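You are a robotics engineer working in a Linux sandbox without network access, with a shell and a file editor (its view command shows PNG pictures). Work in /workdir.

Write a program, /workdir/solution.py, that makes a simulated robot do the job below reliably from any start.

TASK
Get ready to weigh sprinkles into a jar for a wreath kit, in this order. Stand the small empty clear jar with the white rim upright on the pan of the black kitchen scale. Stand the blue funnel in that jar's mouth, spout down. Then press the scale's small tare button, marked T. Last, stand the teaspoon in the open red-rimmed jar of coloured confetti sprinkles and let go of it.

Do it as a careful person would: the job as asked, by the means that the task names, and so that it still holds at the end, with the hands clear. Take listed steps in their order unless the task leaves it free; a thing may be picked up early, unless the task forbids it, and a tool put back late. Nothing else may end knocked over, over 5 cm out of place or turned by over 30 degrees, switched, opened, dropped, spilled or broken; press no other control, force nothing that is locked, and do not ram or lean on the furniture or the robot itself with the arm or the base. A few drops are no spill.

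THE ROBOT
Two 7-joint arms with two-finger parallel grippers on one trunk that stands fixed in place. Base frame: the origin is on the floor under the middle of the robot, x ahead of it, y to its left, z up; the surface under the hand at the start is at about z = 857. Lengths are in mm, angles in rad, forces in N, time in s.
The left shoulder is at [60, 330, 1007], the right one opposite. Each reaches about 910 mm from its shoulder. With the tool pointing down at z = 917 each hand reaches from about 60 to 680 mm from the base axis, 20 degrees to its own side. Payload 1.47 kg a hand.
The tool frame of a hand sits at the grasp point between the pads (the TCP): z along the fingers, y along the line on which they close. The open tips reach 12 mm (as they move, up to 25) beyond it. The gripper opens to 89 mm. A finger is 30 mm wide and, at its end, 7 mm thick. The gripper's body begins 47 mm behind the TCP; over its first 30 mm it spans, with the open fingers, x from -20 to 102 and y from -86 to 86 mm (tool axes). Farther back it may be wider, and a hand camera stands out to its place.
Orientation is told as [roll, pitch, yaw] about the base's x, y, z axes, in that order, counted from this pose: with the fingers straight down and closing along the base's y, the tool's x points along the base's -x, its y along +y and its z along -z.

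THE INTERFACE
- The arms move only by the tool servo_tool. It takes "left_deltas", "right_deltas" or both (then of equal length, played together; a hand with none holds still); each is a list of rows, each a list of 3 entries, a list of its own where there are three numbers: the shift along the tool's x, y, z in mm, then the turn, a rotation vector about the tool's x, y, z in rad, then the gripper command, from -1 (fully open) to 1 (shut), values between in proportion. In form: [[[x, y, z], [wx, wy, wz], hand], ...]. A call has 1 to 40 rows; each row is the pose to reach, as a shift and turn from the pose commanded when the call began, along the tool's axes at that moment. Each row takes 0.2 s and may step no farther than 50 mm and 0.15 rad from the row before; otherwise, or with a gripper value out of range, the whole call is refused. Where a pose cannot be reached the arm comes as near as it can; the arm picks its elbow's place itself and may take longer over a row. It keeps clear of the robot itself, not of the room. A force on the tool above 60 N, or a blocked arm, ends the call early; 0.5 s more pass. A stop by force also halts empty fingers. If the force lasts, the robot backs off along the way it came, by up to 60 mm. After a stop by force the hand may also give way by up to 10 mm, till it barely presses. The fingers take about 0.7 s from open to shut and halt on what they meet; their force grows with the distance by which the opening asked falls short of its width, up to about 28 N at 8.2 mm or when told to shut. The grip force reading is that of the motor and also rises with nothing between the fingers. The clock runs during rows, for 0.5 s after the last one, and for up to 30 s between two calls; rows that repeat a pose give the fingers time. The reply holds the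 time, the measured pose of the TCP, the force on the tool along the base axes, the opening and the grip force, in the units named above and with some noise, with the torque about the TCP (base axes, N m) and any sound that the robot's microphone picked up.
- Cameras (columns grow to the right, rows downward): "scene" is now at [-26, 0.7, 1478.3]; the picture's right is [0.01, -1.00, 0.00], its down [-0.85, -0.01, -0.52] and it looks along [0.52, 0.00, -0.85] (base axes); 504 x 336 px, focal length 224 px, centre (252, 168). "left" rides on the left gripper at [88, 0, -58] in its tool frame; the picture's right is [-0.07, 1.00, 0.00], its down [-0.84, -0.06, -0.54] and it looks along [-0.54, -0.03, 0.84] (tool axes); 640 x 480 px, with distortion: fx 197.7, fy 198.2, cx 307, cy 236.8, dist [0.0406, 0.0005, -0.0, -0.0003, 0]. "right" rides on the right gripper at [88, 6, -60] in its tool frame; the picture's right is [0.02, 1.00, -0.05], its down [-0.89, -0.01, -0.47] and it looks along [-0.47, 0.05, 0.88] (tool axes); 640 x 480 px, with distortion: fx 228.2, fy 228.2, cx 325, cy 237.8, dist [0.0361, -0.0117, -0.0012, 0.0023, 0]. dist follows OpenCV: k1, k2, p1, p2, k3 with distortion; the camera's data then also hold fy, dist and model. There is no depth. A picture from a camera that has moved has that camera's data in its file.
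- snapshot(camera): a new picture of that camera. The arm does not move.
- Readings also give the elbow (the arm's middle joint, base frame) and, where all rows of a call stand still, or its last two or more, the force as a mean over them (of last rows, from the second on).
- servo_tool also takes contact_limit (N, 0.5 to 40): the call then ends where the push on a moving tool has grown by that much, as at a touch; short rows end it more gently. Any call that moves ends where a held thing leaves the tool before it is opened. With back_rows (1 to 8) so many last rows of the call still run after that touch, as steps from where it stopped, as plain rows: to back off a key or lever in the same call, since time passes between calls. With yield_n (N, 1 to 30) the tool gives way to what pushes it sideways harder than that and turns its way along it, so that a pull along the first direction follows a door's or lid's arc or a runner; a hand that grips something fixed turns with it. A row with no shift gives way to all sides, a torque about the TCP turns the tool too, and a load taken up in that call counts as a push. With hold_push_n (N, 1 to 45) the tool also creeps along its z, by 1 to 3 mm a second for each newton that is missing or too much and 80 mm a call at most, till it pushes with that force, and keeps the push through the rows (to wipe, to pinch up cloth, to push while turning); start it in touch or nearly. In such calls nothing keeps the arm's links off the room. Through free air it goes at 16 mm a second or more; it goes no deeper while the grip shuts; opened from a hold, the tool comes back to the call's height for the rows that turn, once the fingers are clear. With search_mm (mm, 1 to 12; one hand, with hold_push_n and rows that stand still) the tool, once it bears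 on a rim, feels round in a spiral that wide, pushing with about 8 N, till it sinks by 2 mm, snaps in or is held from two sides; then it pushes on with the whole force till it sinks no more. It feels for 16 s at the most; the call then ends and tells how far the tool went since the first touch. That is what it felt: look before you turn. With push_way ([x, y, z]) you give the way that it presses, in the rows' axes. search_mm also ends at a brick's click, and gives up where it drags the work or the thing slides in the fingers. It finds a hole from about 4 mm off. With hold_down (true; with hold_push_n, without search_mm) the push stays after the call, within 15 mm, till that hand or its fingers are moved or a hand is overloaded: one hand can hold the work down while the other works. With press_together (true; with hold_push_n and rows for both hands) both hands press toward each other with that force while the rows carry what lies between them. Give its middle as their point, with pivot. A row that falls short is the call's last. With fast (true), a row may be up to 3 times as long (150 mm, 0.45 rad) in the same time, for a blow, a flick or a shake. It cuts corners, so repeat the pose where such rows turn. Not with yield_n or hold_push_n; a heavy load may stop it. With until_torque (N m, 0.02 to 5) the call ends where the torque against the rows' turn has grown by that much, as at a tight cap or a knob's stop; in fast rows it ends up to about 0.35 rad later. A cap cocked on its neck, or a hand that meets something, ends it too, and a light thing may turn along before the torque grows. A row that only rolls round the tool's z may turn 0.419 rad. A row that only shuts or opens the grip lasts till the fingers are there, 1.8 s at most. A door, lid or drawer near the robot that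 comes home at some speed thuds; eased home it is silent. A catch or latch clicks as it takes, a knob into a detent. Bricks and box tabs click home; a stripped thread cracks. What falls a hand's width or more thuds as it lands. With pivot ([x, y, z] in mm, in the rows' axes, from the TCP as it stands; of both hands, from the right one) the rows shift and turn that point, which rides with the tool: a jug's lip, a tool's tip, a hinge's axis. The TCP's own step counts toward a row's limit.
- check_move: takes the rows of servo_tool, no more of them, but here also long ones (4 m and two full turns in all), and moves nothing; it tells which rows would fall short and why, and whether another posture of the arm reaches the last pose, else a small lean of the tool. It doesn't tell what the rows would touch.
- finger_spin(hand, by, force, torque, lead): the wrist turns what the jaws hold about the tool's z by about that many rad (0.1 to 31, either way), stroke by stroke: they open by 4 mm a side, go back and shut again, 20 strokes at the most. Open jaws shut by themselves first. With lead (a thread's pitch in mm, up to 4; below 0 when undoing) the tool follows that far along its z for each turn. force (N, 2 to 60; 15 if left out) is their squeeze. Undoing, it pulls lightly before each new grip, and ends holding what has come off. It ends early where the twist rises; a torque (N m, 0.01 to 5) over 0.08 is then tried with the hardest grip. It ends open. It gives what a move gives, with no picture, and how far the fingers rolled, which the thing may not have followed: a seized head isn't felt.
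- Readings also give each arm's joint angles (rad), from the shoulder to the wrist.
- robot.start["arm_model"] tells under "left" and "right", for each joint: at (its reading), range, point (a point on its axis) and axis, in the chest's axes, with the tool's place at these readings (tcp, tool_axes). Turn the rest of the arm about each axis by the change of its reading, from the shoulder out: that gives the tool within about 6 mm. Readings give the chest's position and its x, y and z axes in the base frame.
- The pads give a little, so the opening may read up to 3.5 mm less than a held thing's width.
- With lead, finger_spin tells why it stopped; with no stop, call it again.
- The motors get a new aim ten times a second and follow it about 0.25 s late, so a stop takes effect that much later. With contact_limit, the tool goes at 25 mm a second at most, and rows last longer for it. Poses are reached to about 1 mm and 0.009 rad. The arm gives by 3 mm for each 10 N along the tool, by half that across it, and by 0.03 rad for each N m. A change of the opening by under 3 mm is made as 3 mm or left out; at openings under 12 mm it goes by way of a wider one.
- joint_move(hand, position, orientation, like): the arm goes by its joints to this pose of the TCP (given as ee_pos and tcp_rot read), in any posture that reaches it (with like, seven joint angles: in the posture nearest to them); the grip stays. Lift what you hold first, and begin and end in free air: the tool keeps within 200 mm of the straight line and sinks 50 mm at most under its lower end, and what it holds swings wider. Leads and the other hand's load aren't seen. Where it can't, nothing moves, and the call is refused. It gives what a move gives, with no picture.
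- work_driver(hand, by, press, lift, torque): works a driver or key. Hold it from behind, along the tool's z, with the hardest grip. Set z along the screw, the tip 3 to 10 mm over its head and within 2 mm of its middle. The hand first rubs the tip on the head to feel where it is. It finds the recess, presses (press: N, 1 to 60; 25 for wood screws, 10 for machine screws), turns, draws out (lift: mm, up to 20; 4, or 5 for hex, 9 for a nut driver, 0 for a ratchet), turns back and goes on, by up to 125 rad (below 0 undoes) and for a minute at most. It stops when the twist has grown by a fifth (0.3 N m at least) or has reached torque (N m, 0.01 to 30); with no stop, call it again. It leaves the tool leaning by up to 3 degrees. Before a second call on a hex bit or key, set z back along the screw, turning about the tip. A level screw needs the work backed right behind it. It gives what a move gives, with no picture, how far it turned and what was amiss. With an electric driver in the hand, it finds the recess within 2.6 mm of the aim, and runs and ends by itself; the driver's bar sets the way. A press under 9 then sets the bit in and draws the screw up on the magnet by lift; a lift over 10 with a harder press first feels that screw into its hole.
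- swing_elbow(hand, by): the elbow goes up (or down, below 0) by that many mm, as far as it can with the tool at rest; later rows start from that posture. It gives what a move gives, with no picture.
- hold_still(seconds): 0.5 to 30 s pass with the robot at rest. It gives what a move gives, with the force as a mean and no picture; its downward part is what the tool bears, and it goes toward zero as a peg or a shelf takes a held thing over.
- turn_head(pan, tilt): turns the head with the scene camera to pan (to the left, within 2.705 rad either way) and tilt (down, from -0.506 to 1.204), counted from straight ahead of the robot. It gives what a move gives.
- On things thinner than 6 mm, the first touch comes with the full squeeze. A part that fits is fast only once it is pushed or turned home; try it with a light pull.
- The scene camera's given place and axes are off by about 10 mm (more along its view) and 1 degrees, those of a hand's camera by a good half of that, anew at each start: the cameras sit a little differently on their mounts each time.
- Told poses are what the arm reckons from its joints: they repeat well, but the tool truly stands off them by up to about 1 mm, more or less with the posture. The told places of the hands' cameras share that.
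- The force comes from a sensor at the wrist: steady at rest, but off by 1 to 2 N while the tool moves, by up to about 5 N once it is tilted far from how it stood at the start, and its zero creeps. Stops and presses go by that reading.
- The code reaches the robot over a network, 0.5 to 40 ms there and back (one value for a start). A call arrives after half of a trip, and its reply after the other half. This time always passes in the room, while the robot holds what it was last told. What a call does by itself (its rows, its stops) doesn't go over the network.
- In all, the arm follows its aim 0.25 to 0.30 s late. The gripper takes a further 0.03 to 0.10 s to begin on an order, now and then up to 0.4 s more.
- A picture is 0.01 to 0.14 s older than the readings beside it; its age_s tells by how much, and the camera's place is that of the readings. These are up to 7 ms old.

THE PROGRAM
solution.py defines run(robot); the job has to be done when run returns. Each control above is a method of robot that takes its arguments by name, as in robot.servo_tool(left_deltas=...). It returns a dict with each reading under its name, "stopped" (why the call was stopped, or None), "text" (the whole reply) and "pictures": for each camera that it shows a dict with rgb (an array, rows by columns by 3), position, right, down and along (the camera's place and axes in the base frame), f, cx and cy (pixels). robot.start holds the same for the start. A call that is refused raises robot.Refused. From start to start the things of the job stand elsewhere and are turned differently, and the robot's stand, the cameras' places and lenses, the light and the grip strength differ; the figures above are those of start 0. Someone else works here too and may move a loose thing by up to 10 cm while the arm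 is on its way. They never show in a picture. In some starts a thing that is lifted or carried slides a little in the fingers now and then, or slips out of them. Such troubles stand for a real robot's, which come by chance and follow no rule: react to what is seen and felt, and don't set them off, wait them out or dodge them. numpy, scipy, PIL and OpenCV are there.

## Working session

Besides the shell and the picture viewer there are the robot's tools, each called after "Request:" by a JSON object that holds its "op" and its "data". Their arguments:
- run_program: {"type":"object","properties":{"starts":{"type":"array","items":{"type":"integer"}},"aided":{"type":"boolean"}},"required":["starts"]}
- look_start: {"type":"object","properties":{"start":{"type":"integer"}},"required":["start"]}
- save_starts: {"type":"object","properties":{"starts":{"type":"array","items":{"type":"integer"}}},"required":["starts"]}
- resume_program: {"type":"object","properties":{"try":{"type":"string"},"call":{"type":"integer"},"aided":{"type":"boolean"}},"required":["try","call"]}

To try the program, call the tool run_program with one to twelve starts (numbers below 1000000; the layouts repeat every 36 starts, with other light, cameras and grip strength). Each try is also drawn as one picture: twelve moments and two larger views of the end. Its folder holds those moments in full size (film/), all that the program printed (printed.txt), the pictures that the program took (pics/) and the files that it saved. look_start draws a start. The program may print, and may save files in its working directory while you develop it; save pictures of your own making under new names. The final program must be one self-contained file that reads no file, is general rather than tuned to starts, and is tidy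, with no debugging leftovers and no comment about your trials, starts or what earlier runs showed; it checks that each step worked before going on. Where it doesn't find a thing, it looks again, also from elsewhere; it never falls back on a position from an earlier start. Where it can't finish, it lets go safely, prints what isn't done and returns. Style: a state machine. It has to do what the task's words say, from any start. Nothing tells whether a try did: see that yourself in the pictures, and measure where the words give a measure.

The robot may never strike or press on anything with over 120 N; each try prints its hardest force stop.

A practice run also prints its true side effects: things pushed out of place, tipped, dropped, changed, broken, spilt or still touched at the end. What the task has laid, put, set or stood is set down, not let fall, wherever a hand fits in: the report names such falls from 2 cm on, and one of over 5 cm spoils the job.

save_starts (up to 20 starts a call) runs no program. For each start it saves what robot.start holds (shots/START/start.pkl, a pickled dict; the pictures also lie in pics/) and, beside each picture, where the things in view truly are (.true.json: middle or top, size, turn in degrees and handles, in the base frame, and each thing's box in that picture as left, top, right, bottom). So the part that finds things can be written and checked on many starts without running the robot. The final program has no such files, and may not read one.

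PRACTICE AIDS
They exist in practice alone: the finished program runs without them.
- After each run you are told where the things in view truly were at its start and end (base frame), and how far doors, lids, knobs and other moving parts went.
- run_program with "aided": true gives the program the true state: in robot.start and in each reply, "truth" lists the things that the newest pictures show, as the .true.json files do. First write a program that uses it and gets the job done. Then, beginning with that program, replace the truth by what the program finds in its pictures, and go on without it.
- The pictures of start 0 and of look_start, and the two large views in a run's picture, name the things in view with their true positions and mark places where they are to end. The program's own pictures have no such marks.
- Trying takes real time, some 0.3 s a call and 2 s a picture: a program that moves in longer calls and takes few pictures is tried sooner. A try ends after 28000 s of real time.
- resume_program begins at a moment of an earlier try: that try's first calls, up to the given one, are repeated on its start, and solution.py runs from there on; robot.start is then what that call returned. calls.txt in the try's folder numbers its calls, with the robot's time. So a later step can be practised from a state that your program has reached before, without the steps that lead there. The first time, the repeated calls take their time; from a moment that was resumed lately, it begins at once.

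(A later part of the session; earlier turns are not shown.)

```bash
cd /workdir && ls dev runs && cat dev/p0_head.py dev/p1_base.py dev/p2_arm.py
```

```text
dev:
__pycache__
cal003.pkl
crops.py
devsol.py
env.py
ld.py
mont.py
p0_head.py
p1_base.py
p2_arm.py
p3_view.py
p4_calib.py
p5_find.py
p6_funnel.py
p7_bench.py
p8_job.py
rec.py
t1.py
t2.py
t3.py
t4.py
t5.py
t6.py
t7.py
t8.py
tags.py
wrap.py
x1.py

runs:
002_start0
003_start0
003_start1
003_start2
003_start3
003_start4
003_start5
004_start0
005_start0
"""Sets up jar, funnel, tare and teaspoon for weighing sprinkles, as a state machine."""

import enum
import itertools
from dataclasses import dataclass, replace

import cv2
import numpy as np
from scipy import ndimage, optimize, spatial
from scipy.spatial.transform import Rotation

UP = np.array([0.0, 0.0, 1.0])
TOOL_DOWN = np.diag([-1.0, 1.0, -1.0])
FULL_OPENING = 89.0
DEG = np.pi / 180

# Shapes of the things in their own axes, in mm.
MAT_THICKNESS = 2.0
JAR_RADIUS, JAR_HEIGHT, RIM_HEIGHT = 26.0, 60.0, 47.5  # both jars; origin at the foot
SCALE_HALF, SCALE_HEIGHT = np.array([85.0, 110.0]), 18.0  # origin in the middle of the top
PAN, PAN_HALF = np.array([0.0, 18.0, 0.0]), np.array([73.0, 70.0])
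DISPLAY, DISPLAY_HALF = np.array([0.0, -86.0, 0.0]), np.array([30.3, 12.3])
BUTTON = np.array([55.0, -86.0, 2.5])
FUNNEL_RADIUS, FUNNEL_NECK, FUNNEL_LENGTH = 57.5, 70.0, 125.0  # z from the mouth to the spout
FUNNEL_FLARE = 36 * DEG
SPOON_PROFILE = ((-70, -45, 20, 30, 70), (1.5, 3.0, 13.0, 11.0, 7.0))  # height along x, bowl at +x


class Setback(Exception):
    """A step did not work out; the state machine looks again and retries."""


# ---------------------------------------------------------------- geometry

def unit(v):
    return v / np.linalg.norm(v, axis=-1, keepdims=True)


def heading(angle):
    return np.array([np.cos(angle), np.sin(angle), 0.0])


def bearing(v):
    return float(np.arctan2(v[1], v[0]))


def wrap(angle):
    return (angle + np.pi) % (2 * np.pi) - np.pi


def turn(rotation_vector):
    return Rotation.from_rotvec(rotation_vector).as_matrix()


def angle_between(a, b):
    return float(np.arccos(np.clip(unit(a) @ unit(b), -1, 1)))


def swing(a, b):
    """The smallest rotation that takes direction a to direction b."""
    normal = np.cross(a, b)
    return turn(normal / (np.linalg.norm(normal) + 1e-12) * angle_between(a, b))


def level_distance(a, b):
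    return float(np.hypot(a[0] - b[0], a[1] - b[1]))


def at_height(point, z):
    return np.array([point[0], point[1], z])


def axes_from(z, x_hint):
    """Axes as columns, with the given z and with x as near to the hint as can be."""
    z = unit(z)
    y = unit(np.cross(z, x_hint))
    return np.column_stack([np.cross(y, z), y, z])


def leaning_tool(azimuth, lean):
    """Tool axes with the fingers leaning towards the azimuth and the camera on that side."""
    return axes_from(np.sin(lean) * heading(azimuth) - np.cos(lean) * UP,
                     np.cos(lean) * heading(azimuth) + np.sin(lean) * UP)


@dataclass(frozen=True)
class Pose:
    p: np.ndarray
    R: np.ndarray

    def __matmul__(self, other):
        return Pose(self.p + self.R @ other.p, self.R @ other.R)

    def inverse(self):
        return Pose(-self.R.T @ self.p, self.R.T)

    def apply(self, points):
        return np.asarray(points, float) @ self.R.T + self.p

    def shifted(self, offset):
        return Pose(self.p + offset, self.R)

    def backed(self, distance):
        return self.shifted(-distance * self.R[:, 2])

    def turned(self, rotation, about):
        return Pose(about + rotation @ (self.p - about), rotation @ self.R)


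# ---------------------------------------------------------------- kinematics

class Chain:
    """Forward and inverse kinematics of one arm, for many postures at once."""

    # Spheres (x, y, z, radius) in the tool's axes that cover wrist, gripper and camera.
    HAND = np.array([[0, 0, -250, 55], [0, 0, -200, 50], [0, 0, -150, 48], [0, 22, -105, 42],
                     [0, -22, -105, 42], [0, 50, -62, 26], [0, -50, -62, 26], [0, 0, -66, 26],
                     [50, 0, -85, 25], [85, 0, -66, 26]], float)

    def __init__(self, model, chest):
        self.at = np.array(model["at"])
        self.low, self.high = np.array(model["range"]).T
        self.points = chest.apply(model["point"])
        self.axes = unit(np.array(model["axis"])) @ chest.R.T
        self.tool = chest @ Pose(np.array(model["tcp"]), np.array(model["tool_axes"]).T)
        self.shoulder = self.points[0]

    def forward(self, q):
        """TCP positions, tool axes, joint points and joint axes for postures q (n by 7)."""
        rotation = np.broadcast_to(np.eye(3), (len(q), 3, 3))
        shift = np.zeros((len(q), 3))
        points, axes = [], []
        for point, axis, change in zip(self.points, self.axes, (q - self.at).T):
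            points.append(rotation @ point + shift)
            axes.append(rotation @ axis)
            rotation = rotation @ turn(change[:, None] * axis)
            shift = points[-1] - rotation @ point
        return (rotation @ self.tool.p + shift, rotation @ self.tool.R,
                np.stack(points, 1), np.stack(axes, 1))

    def solve(self, poses, seeds, steps=30):
        """Postures for the poses, each reached from its seed, and which of them are exact."""
        goal_p = np.array([pose.p for pose in poses])
        goal_R = np.array([pose.R for pose in poses])
        q = np.array(seeds, float)
        for _ in range(steps):
            p, R, points, axes = self.forward(q)
            twist = Rotation.from_matrix(goal_R @ R.transpose(0, 2, 1)).as_rotvec()
            error = np.concatenate([(goal_p - p) / 300, twist], 1)
            columns = np.concatenate([np.cross(axes, p[:, None] - points) / 300, axes], 2)
            normal = columns.transpose(0, 2, 1) @ columns + 1e-3 * np.eye(6)
            step = (columns @ np.linalg.solve(normal, error[..., None]))[..., 0]
            step /= np.maximum(1, np.abs(step).max(1, keepdims=True) / 0.4)
            q = np.clip(q + step, self.low + 0.03, self.high - 0.03)
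        return q, np.abs(error).max(1) < 3e-3

    def seeds(self, pose):
        """Elbow-up postures that face the pose, with the wrist turned in several ways."""
        facing = bearing(pose.backed(200).p - self.shoulder) * self.axes[0][2]
        return [[facing + swivel, -0.4, -swivel, 1.7, roll, 1.3, spin]
                for swivel, roll in ((0, 0), (0.7, 0), (-0.7, 0), (0, 1.4), (0, -1.4))
                for spin in (-2.0, 0.0, 2.0)]

    def spheres(self, q):
        """Centres (n by m by 3) and radii of spheres that cover the arm from the elbow on."""
        p, R, points, _ = self.forward(q)
        hand = p[:, None] + self.HAND[:, :3] @ R.transpose(0, 2, 1)
        share = np.linspace(0, 1, 5)[None, :, None]
        forearm = points[:, 3:4] * (1 - share) + points[:, 4:5] * share
        return (np.concatenate([forearm, hand], 1),
                np.concatenate([[80, 80, 70, 65, 65], self.HAND[:, 3]]))

    def strain(self, q):
        """How awkward the postures are: near the joints' ends, stretched out or elbow low."""
        margin = np.minimum(q - self.low, self.high - q)
        _, _, points, _ = self.forward(q)
        reach = np.linalg.norm(points[:, 4] - self.shoulder, axis=1)
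        elbow_height = points[:, 3, 2] - self.shoulder[2]
        return ((np.maximum(0, 1 - margin / 0.45) ** 2).sum(1) * 6
                + (np.maximum(0, reach - 600) / 30) ** 2
                + (np.maximum(0, 260 - reach) / 40) ** 2
                + (np.maximum(0, 120 - elbow_height) / 80) ** 2
                + 0.3 * q[:, 2] ** 2 + 0.1 * q[:, 4] ** 2)


@dataclass
class Room:
    """What an arm keeps clear of: the table, upright cylinders and the other arm."""
    table: float
    posts: list
    other_centres: np.ndarray
    other_radii: np.ndarray

    def clearance(self, centres, radii):
        gap = centres[..., 2] - self.table - radii
        for centre, radius, height in self.posts:
            aside = np.linalg.norm(centres[..., :2] - centre[:2], axis=-1) - radius
            above = centres[..., 2] - self.table - height
            gap = np.minimum(gap, np.hypot(np.maximum(aside, 0), np.maximum(above, 0)) - radii)
        for centre, radius in zip(self.other_centres, self.other_radii):
            gap = np.minimum(gap, np.linalg.norm(centres - centre, axis=-1) - radius - radii)
        return gap.min(-1)


def between(a, b, share):
    twist = Rotation.from_matrix(a.R.T @ b.R).as_rotvec()
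    return Pose(a.p + share * (b.p - a.p), a.R @ turn(share * twist))


def rate_routes(chain, routes, room, near, from_near=False):
    """Cost and first posture of each route, a list of poses joined by straight moves."""
    seeds = [[near] if from_near else [near, *chain.seeds(route[0])] for route in routes]
    each = len(seeds[0])
    first, exact = chain.solve([route[0] for route in routes for _ in range(each)],
                               np.concatenate(seeds))
    detour = 0.02 * ((first - near) ** 2).sum(1)
    rank = (chain.strain(first) + detour + 1e3 * ~exact).reshape(-1, each)
    kept = min(each, 5)
    chosen = (np.argsort(rank)[:, :2 * kept:2] + each * np.arange(len(routes))[:, None]).ravel()
    first, cost = first[chosen], np.where(exact[chosen], 0, np.inf)
    q = first
    stops = [(0, 0, 0)] + [(k, k + 1, share) for k in range(len(routes[0]) - 1)
                           for share in (0.25, 0.5, 0.75, 1)]
    for a, b, share in stops:
        poses = [between(route[a], route[b], share) for route in routes]
        q, exact = chain.solve([pose for pose in poses for _ in range(kept)], q, 7)
        gap = room.clearance(*chain.spheres(q))
        crowding = (np.maximum(0, 25 - gap) / 12) ** 2
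        cost = np.maximum(cost, np.where(exact & (gap > 0), chain.strain(q) + crowding, np.inf))
    cost = (cost + detour[chosen]).reshape(-1, kept)
    best = cost.argmin(1)
    return cost.min(1), first.reshape(-1, kept, 7)[np.arange(len(routes)), best]


# ---------------------------------------------------------------- the robot

class Link:
    """Calls the robot and keeps its newest readings."""

    def __init__(self, robot):
        self.robot = robot
        self.readings = dict(robot.start)

    def call(self, control, **arguments):
        try:
            reply = getattr(self.robot, control)(**arguments)
        except self.robot.Refused as refusal:
            raise Setback(f"{control} was refused: {refusal}") from refusal
        self.readings.update(reply)
        return reply


@dataclass
class Load:
    """A held thing: its pose in the tool's axes, and a tool pose at which it rests safely."""
    name: str
    grasp: Pose
    rest: Pose


class Arm:
    """One arm with its gripper and its camera."""

    def __init__(self, link, side):
        self.link, self.side = link, side
        start = link.readings
        chest = Pose(np.array(start["chest position"]), np.array(start["chest axes"]).T)
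        self.chain = Chain(start["arm_model"][side], chest)
        self.opening = FULL_OPENING
        self.mount_error = np.zeros(6)
        self.cast = np.ones(3)
        self.load = None

    def reading(self, name):
        return np.array(self.link.readings[f"{self.side}_{name}"], float)

    @property
    def pose(self):
        rotation = Rotation.from_euler("xyz", self.reading("tcp_rot")).as_matrix()
        return Pose(self.reading("ee_pos"), rotation @ TOOL_DOWN)

    @property
    def posture(self):
        return self.reading("joint angles")

    @property
    def width(self):
        return float(self.reading("grip_width"))

    @property
    def empty(self):
        return self.width < 2.5

    def look(self):
        self.link.call("hold_still", seconds=0.5)
        picture = self.link.call("snapshot", camera=self.side)["pictures"][self.side]
        return View(picture, self.mount_error, self.pose, self.width, self.cast)

    def servo(self, steps, **options):
        """Plays rows given as (shift, turn, opening); returns why they were stopped, if so."""
        rows = [[[float(v) for v in shift], [float(v) for v in twist],
                 float(np.clip(1 - 2 * opening / FULL_OPENING, -1, 1))]
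                for shift, twist, opening in steps]
        return self.link.call("servo_tool", **{f"{self.side}_deltas": rows}, **options)["stopped"]

    def slide(self, goal, step=30.0, turn_step=0.11, **options):
        """Moves straight to the goal; returns why it stopped short, if it did."""
        change = self.pose.inverse() @ goal
        twist = Rotation.from_matrix(change.R).as_rotvec()
        count = max(np.linalg.norm(change.p) / step, np.linalg.norm(twist) / turn_step)
        shares = np.linspace(0, 1, min(int(count) + 2, 40))[1:]
        return self.servo([(s * change.p, s * twist, self.opening) for s in [*shares, 1]],
                          **options)

    def move(self, goal, **options):
        stopped = self.slide(goal, **options)
        if stopped or np.linalg.norm(self.pose.p - goal.p) > 8:
            raise Setback(f"the {self.side} hand fell short of its goal ({stopped})")

    def grip(self, opening, rows=1):
        """Drives the fingers to an opening, the more slowly the more rows it takes."""
        still = np.zeros(3)
        openings = np.linspace(self.width, opening, rows + 1)[1:]
        self.opening = opening
        self.servo([(still, still, value) for value in [*openings, opening]])

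    def swing_to(self, goal, posture):
        """Goes to the goal by the joints."""
        angles = Rotation.from_matrix(goal.R @ TOOL_DOWN).as_euler("xyz")
        reply = self.link.call("joint_move", hand=self.side, position=goal.p.tolist(),
                               orientation=angles.tolist(), like=posture.tolist())
        if reply["stopped"]:
            raise Setback(f"the {self.side} arm was stopped on its way ({reply['stopped']})")
```

```bash
cd /workdir && cat dev/p7_bench.py dev/p8_job.py
```

```text
# ---------------------------------------------------------------- moving and looking about

@dataclass
class Option:
    """One way to do a step: an arm, the poses it goes through, and how much it is disliked."""
    arm: Arm
    route: list
    penalty: float = 0.0
    posture: np.ndarray = None


def in_work_area(point):
    return 120 < point[0] < 860 and abs(point[1]) < 640


def viewpoint(target, azimuth, lean, distance):
    """The tool pose from which the hand camera faces the target."""
    axes = leaning_tool(azimuth, lean)
    sight = np.array([88.0, 0.0, -58.0]) + distance * np.array([-0.5, 0.0, 0.866])
    return Pose(target - axes @ sight, axes)


class Bench:
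    """Both arms and what is known of the table and the things on it."""

    # Patterns to search and to refine with, height of the thing's origin, least score.
    LOOKS = {"jar": (WHITE_RIM, WHITE_RIM, MAT_THICKNESS, 0.55),
             "sprinkles": (RED_RIM, RED_RIM, 0.0, 0.5),
             "scale": (SCALE_TOP, SCALE_DISPLAY, MAT_THICKNESS + SCALE_HEIGHT, 0.72),
             "spoon": (SPOON, SPOON, 0.0, 0.8)}
    SEARCH_SPOTS = ((340, 60), (340, 340), (600, 280), (620, 0), (600, -260), (330, -330))

    def __init__(self, robot):
        self.link = Link(robot)
        self.left, self.right = self.arms = [Arm(self.link, side) for side in ("left", "right")]
        self.table = 857.0
        self.things = {}
        self.parking = {}
        for arm in self.arms:
            spot = np.array([350, np.sign(arm.chain.shoulder[1]) * 510, self.table + 300])
            pose = Pose(spot, leaning_tool(0, 5 * DEG))
            posture = arm.chain.solve([pose], arm.chain.seeds(pose)[1:2])[0][0]
            self.parking[arm] = Option(arm, [pose], posture=posture)

    def other(self, arm):
        return self.right if arm is self.left else self.left

    def posts(self, *ignored):
        """Cylinders round the things that stand up from the table."""
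        shapes = {"jar": [([0, 0, 30], 30, 30)], "sprinkles": [([0, 0, 30], 28, 30)],
                  "funnel": [([8, 0, 0], 68, 20), ([0, 0, 30], 40, 25), (FUNNEL_TIP, 20, 0)],
                  "spoon": [([-70, 0, 0], 15, 5), ([40, 0, 0], 20, 15)],
                  "scale": [([0, 0, 0], 125, 3)]}
        held = [arm.load.name for arm in self.arms if arm.load]
        return [(pose.apply(point), radius, pose.apply(point)[2] + rise - self.table)
                for name, pose in self.things.items() if name not in (*ignored, *held)
                for point, radius, rise in shapes[name]]

    def room(self, arm, *ignored):
        parked = self.parking[self.other(arm)]
        centres, radii = parked.arm.chain.spheres(parked.posture[None])
        return Room(self.table, self.posts(*ignored), centres[0], radii)

    def rate(self, options, *ignored, from_here=False):
        """The cost of each option; each is also given the posture to begin it in."""
        costs = np.full(len(options), np.inf)
        for arm in self.arms:
            own = [k for k, option in enumerate(options) if option.arm is arm]
            if own:
                costs[own], postures = rate_routes(arm.chain, [options[k].route for k in own],
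                                                   self.room(arm, *ignored), arm.posture, from_here)
                for k, posture in zip(own, postures):
                    options[k].posture = posture
        return costs + [option.penalty for option in options]

    def choose(self, options, *ignored, from_here=False):
        costs = self.rate(options, *ignored, from_here=from_here)
        if not np.isfinite(costs).any():
            raise Setback("no clear way to do the step is in reach")
        return options[int(np.argmin(costs))]

    def overhead(self, arm, pose, posture):
        """A pose and posture over the given ones, high enough to swing about in."""
        height = max(pose.p[2], self.table + (270 if arm.load else 225))
        inward = heading(bearing(arm.chain.shoulder - pose.p))
        poses = [Pose(at_height(pose.p, height) + pull * inward, pose.R)
                 for pull in (0, 30, 60, 100, 150)]
        postures, exact = arm.chain.solve(poses, [posture] * len(poses))
        best = np.argmin(arm.chain.strain(postures) + 1e3 * ~exact + np.arange(len(poses)))
        return poses[best], postures[best]

    def rise(self, arm):
        pose, _ = self.overhead(arm, arm.pose, arm.posture)
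        if pose.p[2] > arm.pose.p[2] + 5:
            arm.move(pose)

    def go_to(self, option):
        """Brings the option's arm to the start of its route, straight if that is close by."""
        arm, goal = option.arm, option.route[0]
        line = np.linspace(arm.pose.p, goal.p, 10)
        if (np.abs(option.posture - arm.posture).max() < 0.5
                and self.room(arm).clearance(line, 30.0) > 0):
            arm.move(goal)
            return
        self.rise(arm)
        pose, posture = self.overhead(arm, goal, option.posture)
        arm.swing_to(pose, posture)
        if np.linalg.norm(pose.p - goal.p) > 2:
            arm.move(goal)

    def park(self, arm):
        if np.linalg.norm(arm.pose.p - self.parking[arm].route[0].p) > 20:
            self.go_to(self.parking[arm])

    def begin(self, options, *ignored):
        """Picks the best option, parks the other arm and goes to the start of the route."""
        option = self.choose(options, *ignored)
        self.park(self.other(option.arm))
        self.go_to(option)
        return option

    def carry_height(self, start, end, radius, *ignored):
        """The level that clears all things beside the straight way from start to end."""
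        line = np.linspace(start, end, 25)
        tops = [height for centre, size, height in self.posts(*ignored)
                if np.linalg.norm((line - centre)[:, :2], axis=1).min() < size + radius]
        return self.table + max([0, *tops]) + 22

    def on_pan(self, point, margin=0.0):
        if "scale" not in self.things:
            return False
        offset = self.things["scale"].inverse().apply(point) - PAN
        return bool((np.abs(offset[:2]) < PAN_HALF - margin).all())

    def look_down(self, target, distance, sideways=0.0):
        """A picture of the target from above, taken by a free hand."""
        options = [Option(arm, [viewpoint(target, bearing(target - arm.chain.shoulder) + sideways
                                          + skew * DEG, lean * DEG, distance)],
                          abs(lean - 25) / 60 + abs(skew) / 100
                          + level_distance(arm.pose.p, target) / 1000)
                   for arm in self.arms if not arm.load
                   for lean in (-10, 10, 25, 45) for skew in (-40, 0, 40)]
        arm = self.begin(options).arm
        if arm.opening < FULL_OPENING:
            arm.grip(FULL_OPENING)
        return arm.look()

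    def sight(self, name, view, near=None, reach=130.0):
        """How surely the view shows the thing (0 if not at all), and its pose."""
        centre, reach = (view.camera.p, 300.0) if near is None else (near, reach)
        if name == "funnel":
            pose = find_funnel(view, self.table, in_work_area)
            return (0.0, None) if pose is None else (1.0, pose)
        rough, fine, height, least = self.LOOKS[name]
        score, pose = rough.search(view, at_height(centre, self.table + height), reach)
        if name == "jar" and "scale" in self.things:
            scale = self.things["scale"]
            raised_score, raised = rough.search(view, scale.p, 120.0)
            if raised_score > score - 0.15 and self.on_pan(raised.p, -15):
                score, pose = raised_score, raised
        fine_score, pose = fine.refine(view, pose)
        score = (score + fine_score) / 2
        return (score, pose) if score > least and in_work_area(pose.p) else (0.0, None)

    def update(self, name, view, reach=130.0):
        """Finds the thing near where it was; returns how far it is from there, or infinity."""
        before = self.things[name]
        score, pose = self.sight(name, view, before.p, reach)
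        if not score:
            return np.inf
        self.things[name] = pose
        ends = [[0, 0, 0]] if name in ("jar", "sprinkles") else (
            [[0, 0, 0], FUNNEL_TIP] if name == "funnel" else [[-60, 0, 0], [60, 0, 0]])
        return float(np.linalg.norm(pose.apply(ends) - before.apply(ends), axis=1).max())

    def search(self, name, near=None):
        """Looks for the thing where it was last, then all over the table."""
        self.things.pop(name, None)
        spots = [at_height(spot, self.table) for spot in self.SEARCH_SPOTS]
        if near is not None:
            spots = sorted([at_height(near, self.table), *spots],
                           key=lambda spot: level_distance(spot, near))
        looks = [(spots[0], 290, 0.0), (spots[0], 260, 60 * DEG)]
        looks += [(spot, 330, sideways) for sideways in (0.0, -60 * DEG) for spot in spots]
        for look in looks:
            score, pose = self.sight(name, self.look_down(*look))
            if score:
                self.things[name] = pose
                return
        raise Setback(f"the {name} is nowhere to be seen")

    def pose_of(self, name):
        if name not in self.things:
            self.search(name)
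        return self.things[name]

    def close_in(self, name, options_for):
        """Goes before the thing, again and again until a look shows it where it was thought."""
        for _ in range(4):
            option = self.begin(options_for(self.pose_of(name)), name)
            before = self.things[name]
            moved = self.update(name, option.arm.look())
            if moved < 10:
                return option, before
            if moved == np.inf:
                self.search(name, before.p)
        raise Setback(f"the {name} does not stay where it is seen")


# ---------------------------------------------------------------- the job

class State(enum.Enum):
    SURVEY = enum.auto()
    TAKE_JAR = enum.auto()
    PLACE_JAR = enum.auto()
    TAKE_FUNNEL = enum.auto()
    HAND_OVER = enum.auto()
    PLACE_FUNNEL = enum.auto()
    TARE = enum.auto()
    TAKE_SPOON = enum.auto()
    PLACE_SPOON = enum.auto()
    REVIEW = enum.auto()
    RECOVER = enum.auto()
    GIVE_UP = enum.auto()
    END = enum.auto()


STEPS = {"jar": "stand the empty jar on the scale",
         "funnel": "stand the funnel in the jar",
         "tare": "press the tare button",
         "spoon": "stand the teaspoon in the sprinkles"}
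MOST_SETBACKS = 14
FINGER_TIP = np.array([0.0, 0.0, 25.0])
FINGER_EDGE = np.array([-13.0, 0.0, 25.0])
JAR_SPOT = np.array([-4.0, 26.0, 0.0])
SPOON_TIP = np.array([70.0, 0.0, 7.0])


def rim_pinch(funnel, angle, camera_side):
    """The tool pose that pinches the funnel's wall, at an angle from its tab."""
    outward, slope = heading(angle), FUNNEL_FLARE - 5 * DEG
    inward = np.cos(slope) * UP - np.sin(slope) * outward
    return funnel @ Pose(54.5 * outward + 6 * UP,
                         axes_from(inward, camera_side * np.cross(UP, outward)))


def top_of_rim(funnel):
    """The angle of the rim's highest place that is clear of the tab."""
    angle = bearing(funnel.R.T @ UP)
    return np.copysign(max(abs(angle), 38 * DEG), angle)


class Job:
    """Each state is a method that does and checks one step and returns the next state."""

    def __init__(self, robot):
        self.bench = Bench(robot)
        self.done = set()
        self.setbacks = 0

    def run(self):
        state = State.SURVEY
        while state is not State.END:
            try:
                state = getattr(self, state.name.lower())()
            except Setback as setback:
                print(f"{state.name}: {setback}")
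                self.setbacks += 1
                state = State.END
        
    def holder(self):
        return next((arm for arm in self.bench.arms if arm.load), None)

    def next_step(self):
        starts = {"jar": State.TAKE_JAR, "funnel": State.TAKE_FUNNEL, "tare": State.TARE,
                  "spoon": State.TAKE_SPOON}
        return next((starts[step] for step in STEPS if step not in self.done), State.REVIEW)

    def seize(self, arm, name, widths):
        """Shuts the fingers and checks that what they hold is as wide as it should be."""
        arm.grip(0.0, rows=5)
        if not widths[0] < arm.width < widths[1]:
            raise Setback(f"the fingers shut to {arm.width:.0f} mm, which is not the {name}")
        arm.load = Load(name, arm.pose.inverse() @ self.bench.things[name], arm.pose)

    def release(self, arm, opening, retreat):
        self.bench.things[arm.load.name] = arm.pose @ arm.load.grasp
        arm.load = None
        arm.grip(opening, rows=7)
        arm.move(arm.pose.backed(retreat), step=8)

    @staticmethod
    def feel_way(arm, goal, what):
        if arm.slide(goal, step=5, contact_limit=5):
            raise Setback(f"the {arm.side} hand met something on its way to {what}")

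    def survey(self):
        """Calibrates both hand cameras on the cutting mat and finds the things."""
        bench, views, levels = self.bench, [], []
        for arm in reversed(bench.arms):
            side = np.sign(arm.chain.shoulder[1])

            def look(x, y, azimuth, lean, distance):
                target = np.array([x, side * y, bench.table])
                pose = viewpoint(target, side * azimuth * DEG, lean * DEG, distance)
                bench.begin([Option(arm, [pose])])
                return arm.look()

            arm.mount_error, arm.cast = np.zeros(6), np.ones(3)
            own = [look(590, 150, -15, 28, 330), look(560, side * 75, -80, 10, 300),
                   look(580, side * 75, -25, 50, 290), look(560, side * 75, 60, 5, 300)]
            arm.mount_error, level = calibrate(own, bench.table)
            arm.cast = colour_cast(own, level)
            levels.append(level)
            views += [view.corrected(arm.mount_error, arm.cast) for view in own]
            views += [look(340, 20, -45, 15, 330), look(330, 320, 0, 0, 360)]
        bench.table = float(np.mean(levels)) - MAT_THICKNESS
        for name in ("scale", "jar", "funnel", "sprinkles", "spoon"):
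            sightings = [(*bench.sight(name, view), view.camera.p) for view in views]
            ranked = [(score - level_distance(pose.p, camera) / 1500, pose)
                      for score, pose, camera in sightings if score]
            if ranked:
                bench.things[name] = max(ranked, key=lambda entry: entry[0])[1]
        return self.next_step()

    def take_jar(self):
        bench = self.bench
        spot = bench.pose_of("scale").apply(JAR_SPOT)

        def options(jar):
            found = []
            for arm, lean, skew in itertools.product(bench.arms, (15, 24, 32, 40), (-35, 0, 35)):
                grip, put = (Pose(foot + 34 * UP, leaning_tool(
                    bearing(foot - arm.chain.shoulder) + angle * DEG, lean * DEG))
                    for foot, angle in ((jar.p, skew), (spot, 0)))
                route = [grip.backed(95), grip, grip.shifted(40 * UP), put.shifted(22 * UP), put]
                found.append(Option(arm, route, abs(skew) / 100 + abs(lean - 32) / 30
                                    + level_distance(arm.pose.p, jar.p) / 1000))
            return found

        option, seen = bench.close_in("jar", options)
        arm = option.arm
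        if arm.opening < FULL_OPENING:
            arm.grip(FULL_OPENING)
        self.feel_way(arm, option.route[1].shifted(bench.things["jar"].p - seen.p), "the jar")
        self.seize(arm, "jar", (44, 56))
        return State.PLACE_JAR

    def place_jar(self):
        bench, arm = self.bench, self.holder()
        for _ in range(4):
            spot, foot = bench.pose_of("scale").apply(JAR_SPOT), (arm.pose @ arm.load.grasp).p
            height = max(foot[2], bench.carry_height(foot, spot, 60))
            lifted = arm.pose.shifted((height - foot[2]) * UP)
            options = []
            for skew in range(-60, 61, 20):
                yaw = bearing(spot - arm.chain.shoulder) + skew * DEG - bearing(lifted.R[:, 2])
                put = arm.pose.turned(turn(yaw * UP), foot).shifted(spot - foot)
                route = [arm.pose, lifted, put.shifted((height - spot[2]) * UP), put]
                options.append(Option(arm, route, abs(skew) / 100))
            _, lifted, hover, put = bench.choose(options, from_here=True).route
            arm.move(lifted, step=12)
            arm.move(hover, step=20)
            moved = bench.update("scale", arm.look())
            if moved < 8 or moved == np.inf:
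                break
        if not arm.slide(put.shifted(-12 * UP), step=2, contact_limit=3) or arm.empty:
            raise Setback("the jar did not come to rest on the pan")
        self.release(arm, 82, 100)
        view = arm.look()
        bench.update("scale", view)
        if bench.update("jar", view) > 20 or not bench.on_pan(bench.things["jar"].p, JAR_RADIUS):
            raise Setback("the jar is not seen standing on the pan")
        self.done.add("jar")
        return self.next_step()

    def take_funnel(self):
        bench = self.bench

        def options(funnel):
            found = []
            for arm, azimuth in itertools.product(bench.arms, np.arange(-180, 180, 20) * DEG):
                grip = Pose(funnel.apply([0, 0, 106]), leaning_tool(azimuth, 42 * DEG))
                away = bearing(arm.chain.shoulder - bench.other(arm).chain.shoulder)
                found.append(Option(arm, [grip.backed(80), grip, grip.shifted(50 * UP)],
                                    0.2 * wrap(azimuth - away) ** 2 + 2 * (arm is bench.left)))
            return found

        option, seen = bench.close_in("funnel", options)
        arm = option.arm
        arm.opening = 55
        self.feel_way(arm, option.route[1].shifted(bench.things["funnel"].p - seen.p), "the spout")
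        self.seize(arm, "funnel", (9, 24))
        return State.HAND_OVER

    def hand_over(self):
        """One hand offers the funnel mouth first, and the other takes it by the rim."""
        bench, giver = self.bench, self.holder()
        taker, grasp = bench.other(giver), giver.load.grasp
        away = bearing(giver.chain.shoulder - taker.chain.shoulder)
        middle = (giver.pose @ grasp).apply(FUNNEL_MIDDLE)
        offers, takes = [], []
        for x, y, skew in itertools.product((330, 390), (120, 190, 260, 330), (-20, 0, 20)):
            spot = np.array([x, 0, 0]) + y * heading(away)
            spot[2] = max(bench.table + 110, bench.carry_height(middle, spot, 90) + 70)
            axes = leaning_tool(away + skew * DEG, -56 * DEG)
            offer = Pose(spot - axes @ grasp.apply(FUNNEL_MIDDLE), axes)
            lifted = giver.pose.shifted((spot[2] - middle[2]) * UP)
            offers.append(Option(giver, [giver.pose, lifted, offer, offer.backed(70)],
                                 level_distance(spot, middle) / 500 + spot[2] / 50))
            funnel = offer @ grasp
            pinch = max((rim_pinch(funnel, top_of_rim(funnel), side) for side in (-1, 1)),
                        key=lambda pose: pose.R[0, 0])
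            takes.append(Option(taker, [pinch.backed(70), pinch]))
        costs = bench.rate(offers, from_here=True) + bench.rate(takes)
        if not np.isfinite(costs).any():
            raise Setback("there is no room to hand the funnel over")
        offer, take = offers[np.argmin(costs)], takes[np.argmin(costs)]
        giver.move(offer.route[1], step=12)
        giver.move(offer.route[2], step=20, turn_step=0.09)
        taker.grip(45)
        bench.go_to(take)
        funnel = giver.pose @ grasp
        outlines = [Outline.around(arm.look(), funnel) for arm in (giver, taker)]
        agreement, funnel = fit_funnel(outlines, funnel)
        if agreement < 0.6 or giver.empty:
            raise Setback("the funnel is not seen in the hand that offers it")
        funnel = with_tab(outlines[0], funnel)
        giver.load.grasp = giver.pose.inverse() @ funnel
        pinch = max((rim_pinch(funnel, top_of_rim(funnel), side) for side in (-1, 1)),
                    key=lambda pose: pose.R[:, 0] @ taker.pose.R[:, 0])
        taker.move(pinch.backed(45))
        self.feel_way(taker, pinch, "the funnel's rim")
        bench.things["funnel"] = funnel
        self.seize(taker, "funnel", (2.5, 16))
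        self.release(giver, 50, 70)
        bench.park(giver)
        return State.PLACE_FUNNEL

    def see_held_funnel(self, arm):
        view = arm.look()
        funnel = arm.pose @ arm.load.grasp
        agreement, funnel = fit_funnel([Outline.around(view, funnel)], funnel)
        if agreement < 0.65 or arm.empty:
            raise Setback("the funnel is not seen in the hand")
        arm.load.grasp = arm.pose.inverse() @ funnel
        return view

    def place_funnel(self):
        bench, arm = self.bench, self.holder()

        def upright(tip_height):
            funnel = arm.pose @ arm.load.grasp
            tip = funnel.apply(FUNNEL_TIP)
            return arm.pose.turned(swing(funnel.R[:, 2], -UP), tip).shifted(
                bench.things["jar"].p + tip_height * UP - tip)

        self.see_held_funnel(arm)
        foot, middle = bench.things["jar"].p, arm.load.grasp.apply(FUNNEL_MIDDLE)
        spot = arm.pose.apply(middle)
        lifted = arm.pose.shifted(max(0, bench.carry_height(spot, spot, 100) + 95 - spot[2]) * UP)
        options = []
        for skew in range(-75, 76, 15):
            hover = upright(JAR_HEIGHT + 22)
            yaw = bearing(foot - arm.chain.shoulder) + skew * DEG - bearing(hover.R[:, 2])
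            hover = hover.turned(turn(yaw * UP), foot)
            righted = hover.shifted(at_height(lifted.apply(middle) - hover.apply(middle), 0))
            options.append(Option(arm, [arm.pose, lifted, righted, hover, hover.shifted(-80 * UP)],
                                  abs(skew) / 100))
        for pose in bench.choose(options, "jar", from_here=True).route[1:4]:
            arm.move(pose, step=20, turn_step=0.09)
        for _ in range(5):
            if bench.update("jar", self.see_held_funnel(arm)) == np.inf:
                raise Setback("the jar is not seen under the funnel")
            tip = (arm.pose @ arm.load.grasp).apply(FUNNEL_TIP)
            if level_distance(tip, bench.things["jar"].p) < 4:
                break
            arm.move(upright(JAR_HEIGHT + 22), step=8, turn_step=0.04)
        if arm.slide(upright(JAR_HEIGHT - 18), step=3, contact_limit=3):
            raise Setback("the spout met the jar's rim")
        self.see_held_funnel(arm)
        arm.move(upright(JAR_HEIGHT - 22), step=3)
        arm.slide(upright(-4), step=2, contact_limit=3)
        self.see_held_funnel(arm)
        if (arm.pose @ arm.load.grasp).apply(FUNNEL_TIP)[2] > foot[2] + 16:
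            raise Setback("the spout did not go down into the jar")
        self.release(arm, 30, 70)
        if not self.funnel_in_jar(arm.look()):
            raise Setback("the funnel is not seen standing in the jar")
        self.done.add("funnel")
        return self.next_step()

    def funnel_in_jar(self, view):
        things = self.bench.things
        agreement, funnel = fit_funnel([Outline.around(view, things["funnel"])], things["funnel"],
                                       (12.0, 0.25))
        tip = funnel.apply(FUNNEL_TIP) - things["jar"].p
        things["funnel"] = funnel
        return (agreement > 0.65 and angle_between(funnel.R[:, 2], -UP) < 32 * DEG
                and np.hypot(tip[0], tip[1]) < 30 and tip[2] < 22)

    def tare(self):
        bench = self.bench
        button = bench.things["scale"].apply(BUTTON)
        options = []
        for arm, azimuth, lean in itertools.product(bench.arms, range(0, 360, 20), (-8, 0, 10, 20)):
            axes = leaning_tool(azimuth * DEG, lean * DEG)
            press = Pose(button - axes @ FINGER_TIP, axes)
            options.append(Option(arm, [press.shifted(90 * UP), press], abs(lean) / 10))
        option = bench.begin(options, "scale")
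        arm = option.arm
        bench.update("scale", arm.look())
        press = option.route[1].shifted(bench.things["scale"].apply(BUTTON) - button)
        arm.grip(0.0)
        arm.move(press.shifted(10 * UP), step=15)
        arm.slide(press.shifted(-10 * UP), step=1, contact_limit=8)
        arm.look()
        arm.move(press.shifted(90 * UP), step=15)
        arm.grip(FULL_OPENING)
        if not display_reads_zero(arm.look(), bench.things["scale"]):
            print("the display does not read zero")
        self.done.add("tare")
        return self.next_step()

    def spoon_routes(self, grasp):
        """Ways down into the sprinkles, for a spoon held like that."""
        foot = self.bench.pose_of("sprinkles").p
        routes = []
        for azimuth in np.arange(0, 360, 20) * DEG:
            route = []
            for tilt, aside, height in ((8, 2, JAR_HEIGHT + 20), (8, 6, 20), (16, 2, 3)):
                axes = turn(azimuth * UP) @ turn([0, (90 - tilt) * DEG, 0])
                tip = foot + aside * heading(azimuth) + height * UP
                route.append(Pose(tip - axes @ SPOON_TIP, axes) @ grasp.inverse())
            routes.append(route)
        return routes

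    def take_spoon(self):
        bench = self.bench

        def options(spoon):
            found = []
            for arm, lean in itertools.product(bench.arms, (38, 30, 22, 14)):
                axes = leaning_tool(bearing(spoon.R[:, 0]), lean * DEG)
                grip = Pose(spoon.apply([-32, 0, 0]) - axes @ FINGER_EDGE, axes)
                later = [Option(arm, route) for route in self.spoon_routes(grip.inverse() @ spoon)]
                found.append(Option(arm, [grip.shifted(80 * UP), grip],
                                    (38 - lean) / 12 + bench.rate(later, "sprinkles", "spoon").min()))
            return found

        option, seen = bench.close_in("spoon", options)
        arm, grip = option.arm, bench.things["spoon"] @ seen.inverse() @ option.route[1]
        arm.opening = 26
        arm.move(grip.shifted(14 * UP), step=12)
        if not arm.slide(grip.shifted(-8 * UP), step=1, contact_limit=3):
            raise Setback("the fingers did not find the table beside the spoon")
        arm.look()
        arm.move(arm.pose.shifted(1.5 * UP))
        self.seize(arm, "spoon", (3, 14))
        return State.PLACE_SPOON

    def place_spoon(self):
        bench, arm = self.bench, self.holder()
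        arm.move(arm.pose.shifted(60 * UP), step=10)
        arm.look()
        option = bench.begin([Option(arm, route) for route in self.spoon_routes(arm.load.grasp)],
                             "sprinkles")
        seen = bench.things["sprinkles"]
        bench.update("sprinkles", arm.look())
        hover, inside, down = (pose.shifted(bench.things["sprinkles"].p - seen.p)
                               for pose in option.route)
        arm.move(hover)
        if arm.slide(inside, step=3, contact_limit=3):
            raise Setback("the spoon met the jar's rim")
        arm.slide(down.shifted(-5 * UP), step=1.5, contact_limit=3)
        arm.look()
        self.release(arm, 35, 60)
        arm.look()
        self.done.add("spoon")
        return self.next_step()

    def review(self):
        for arm in self.bench.arms:
            self.bench.park(arm)
        self.bench.right.look()
        return State.END


def run(robot):
    Job(robot).run()
```

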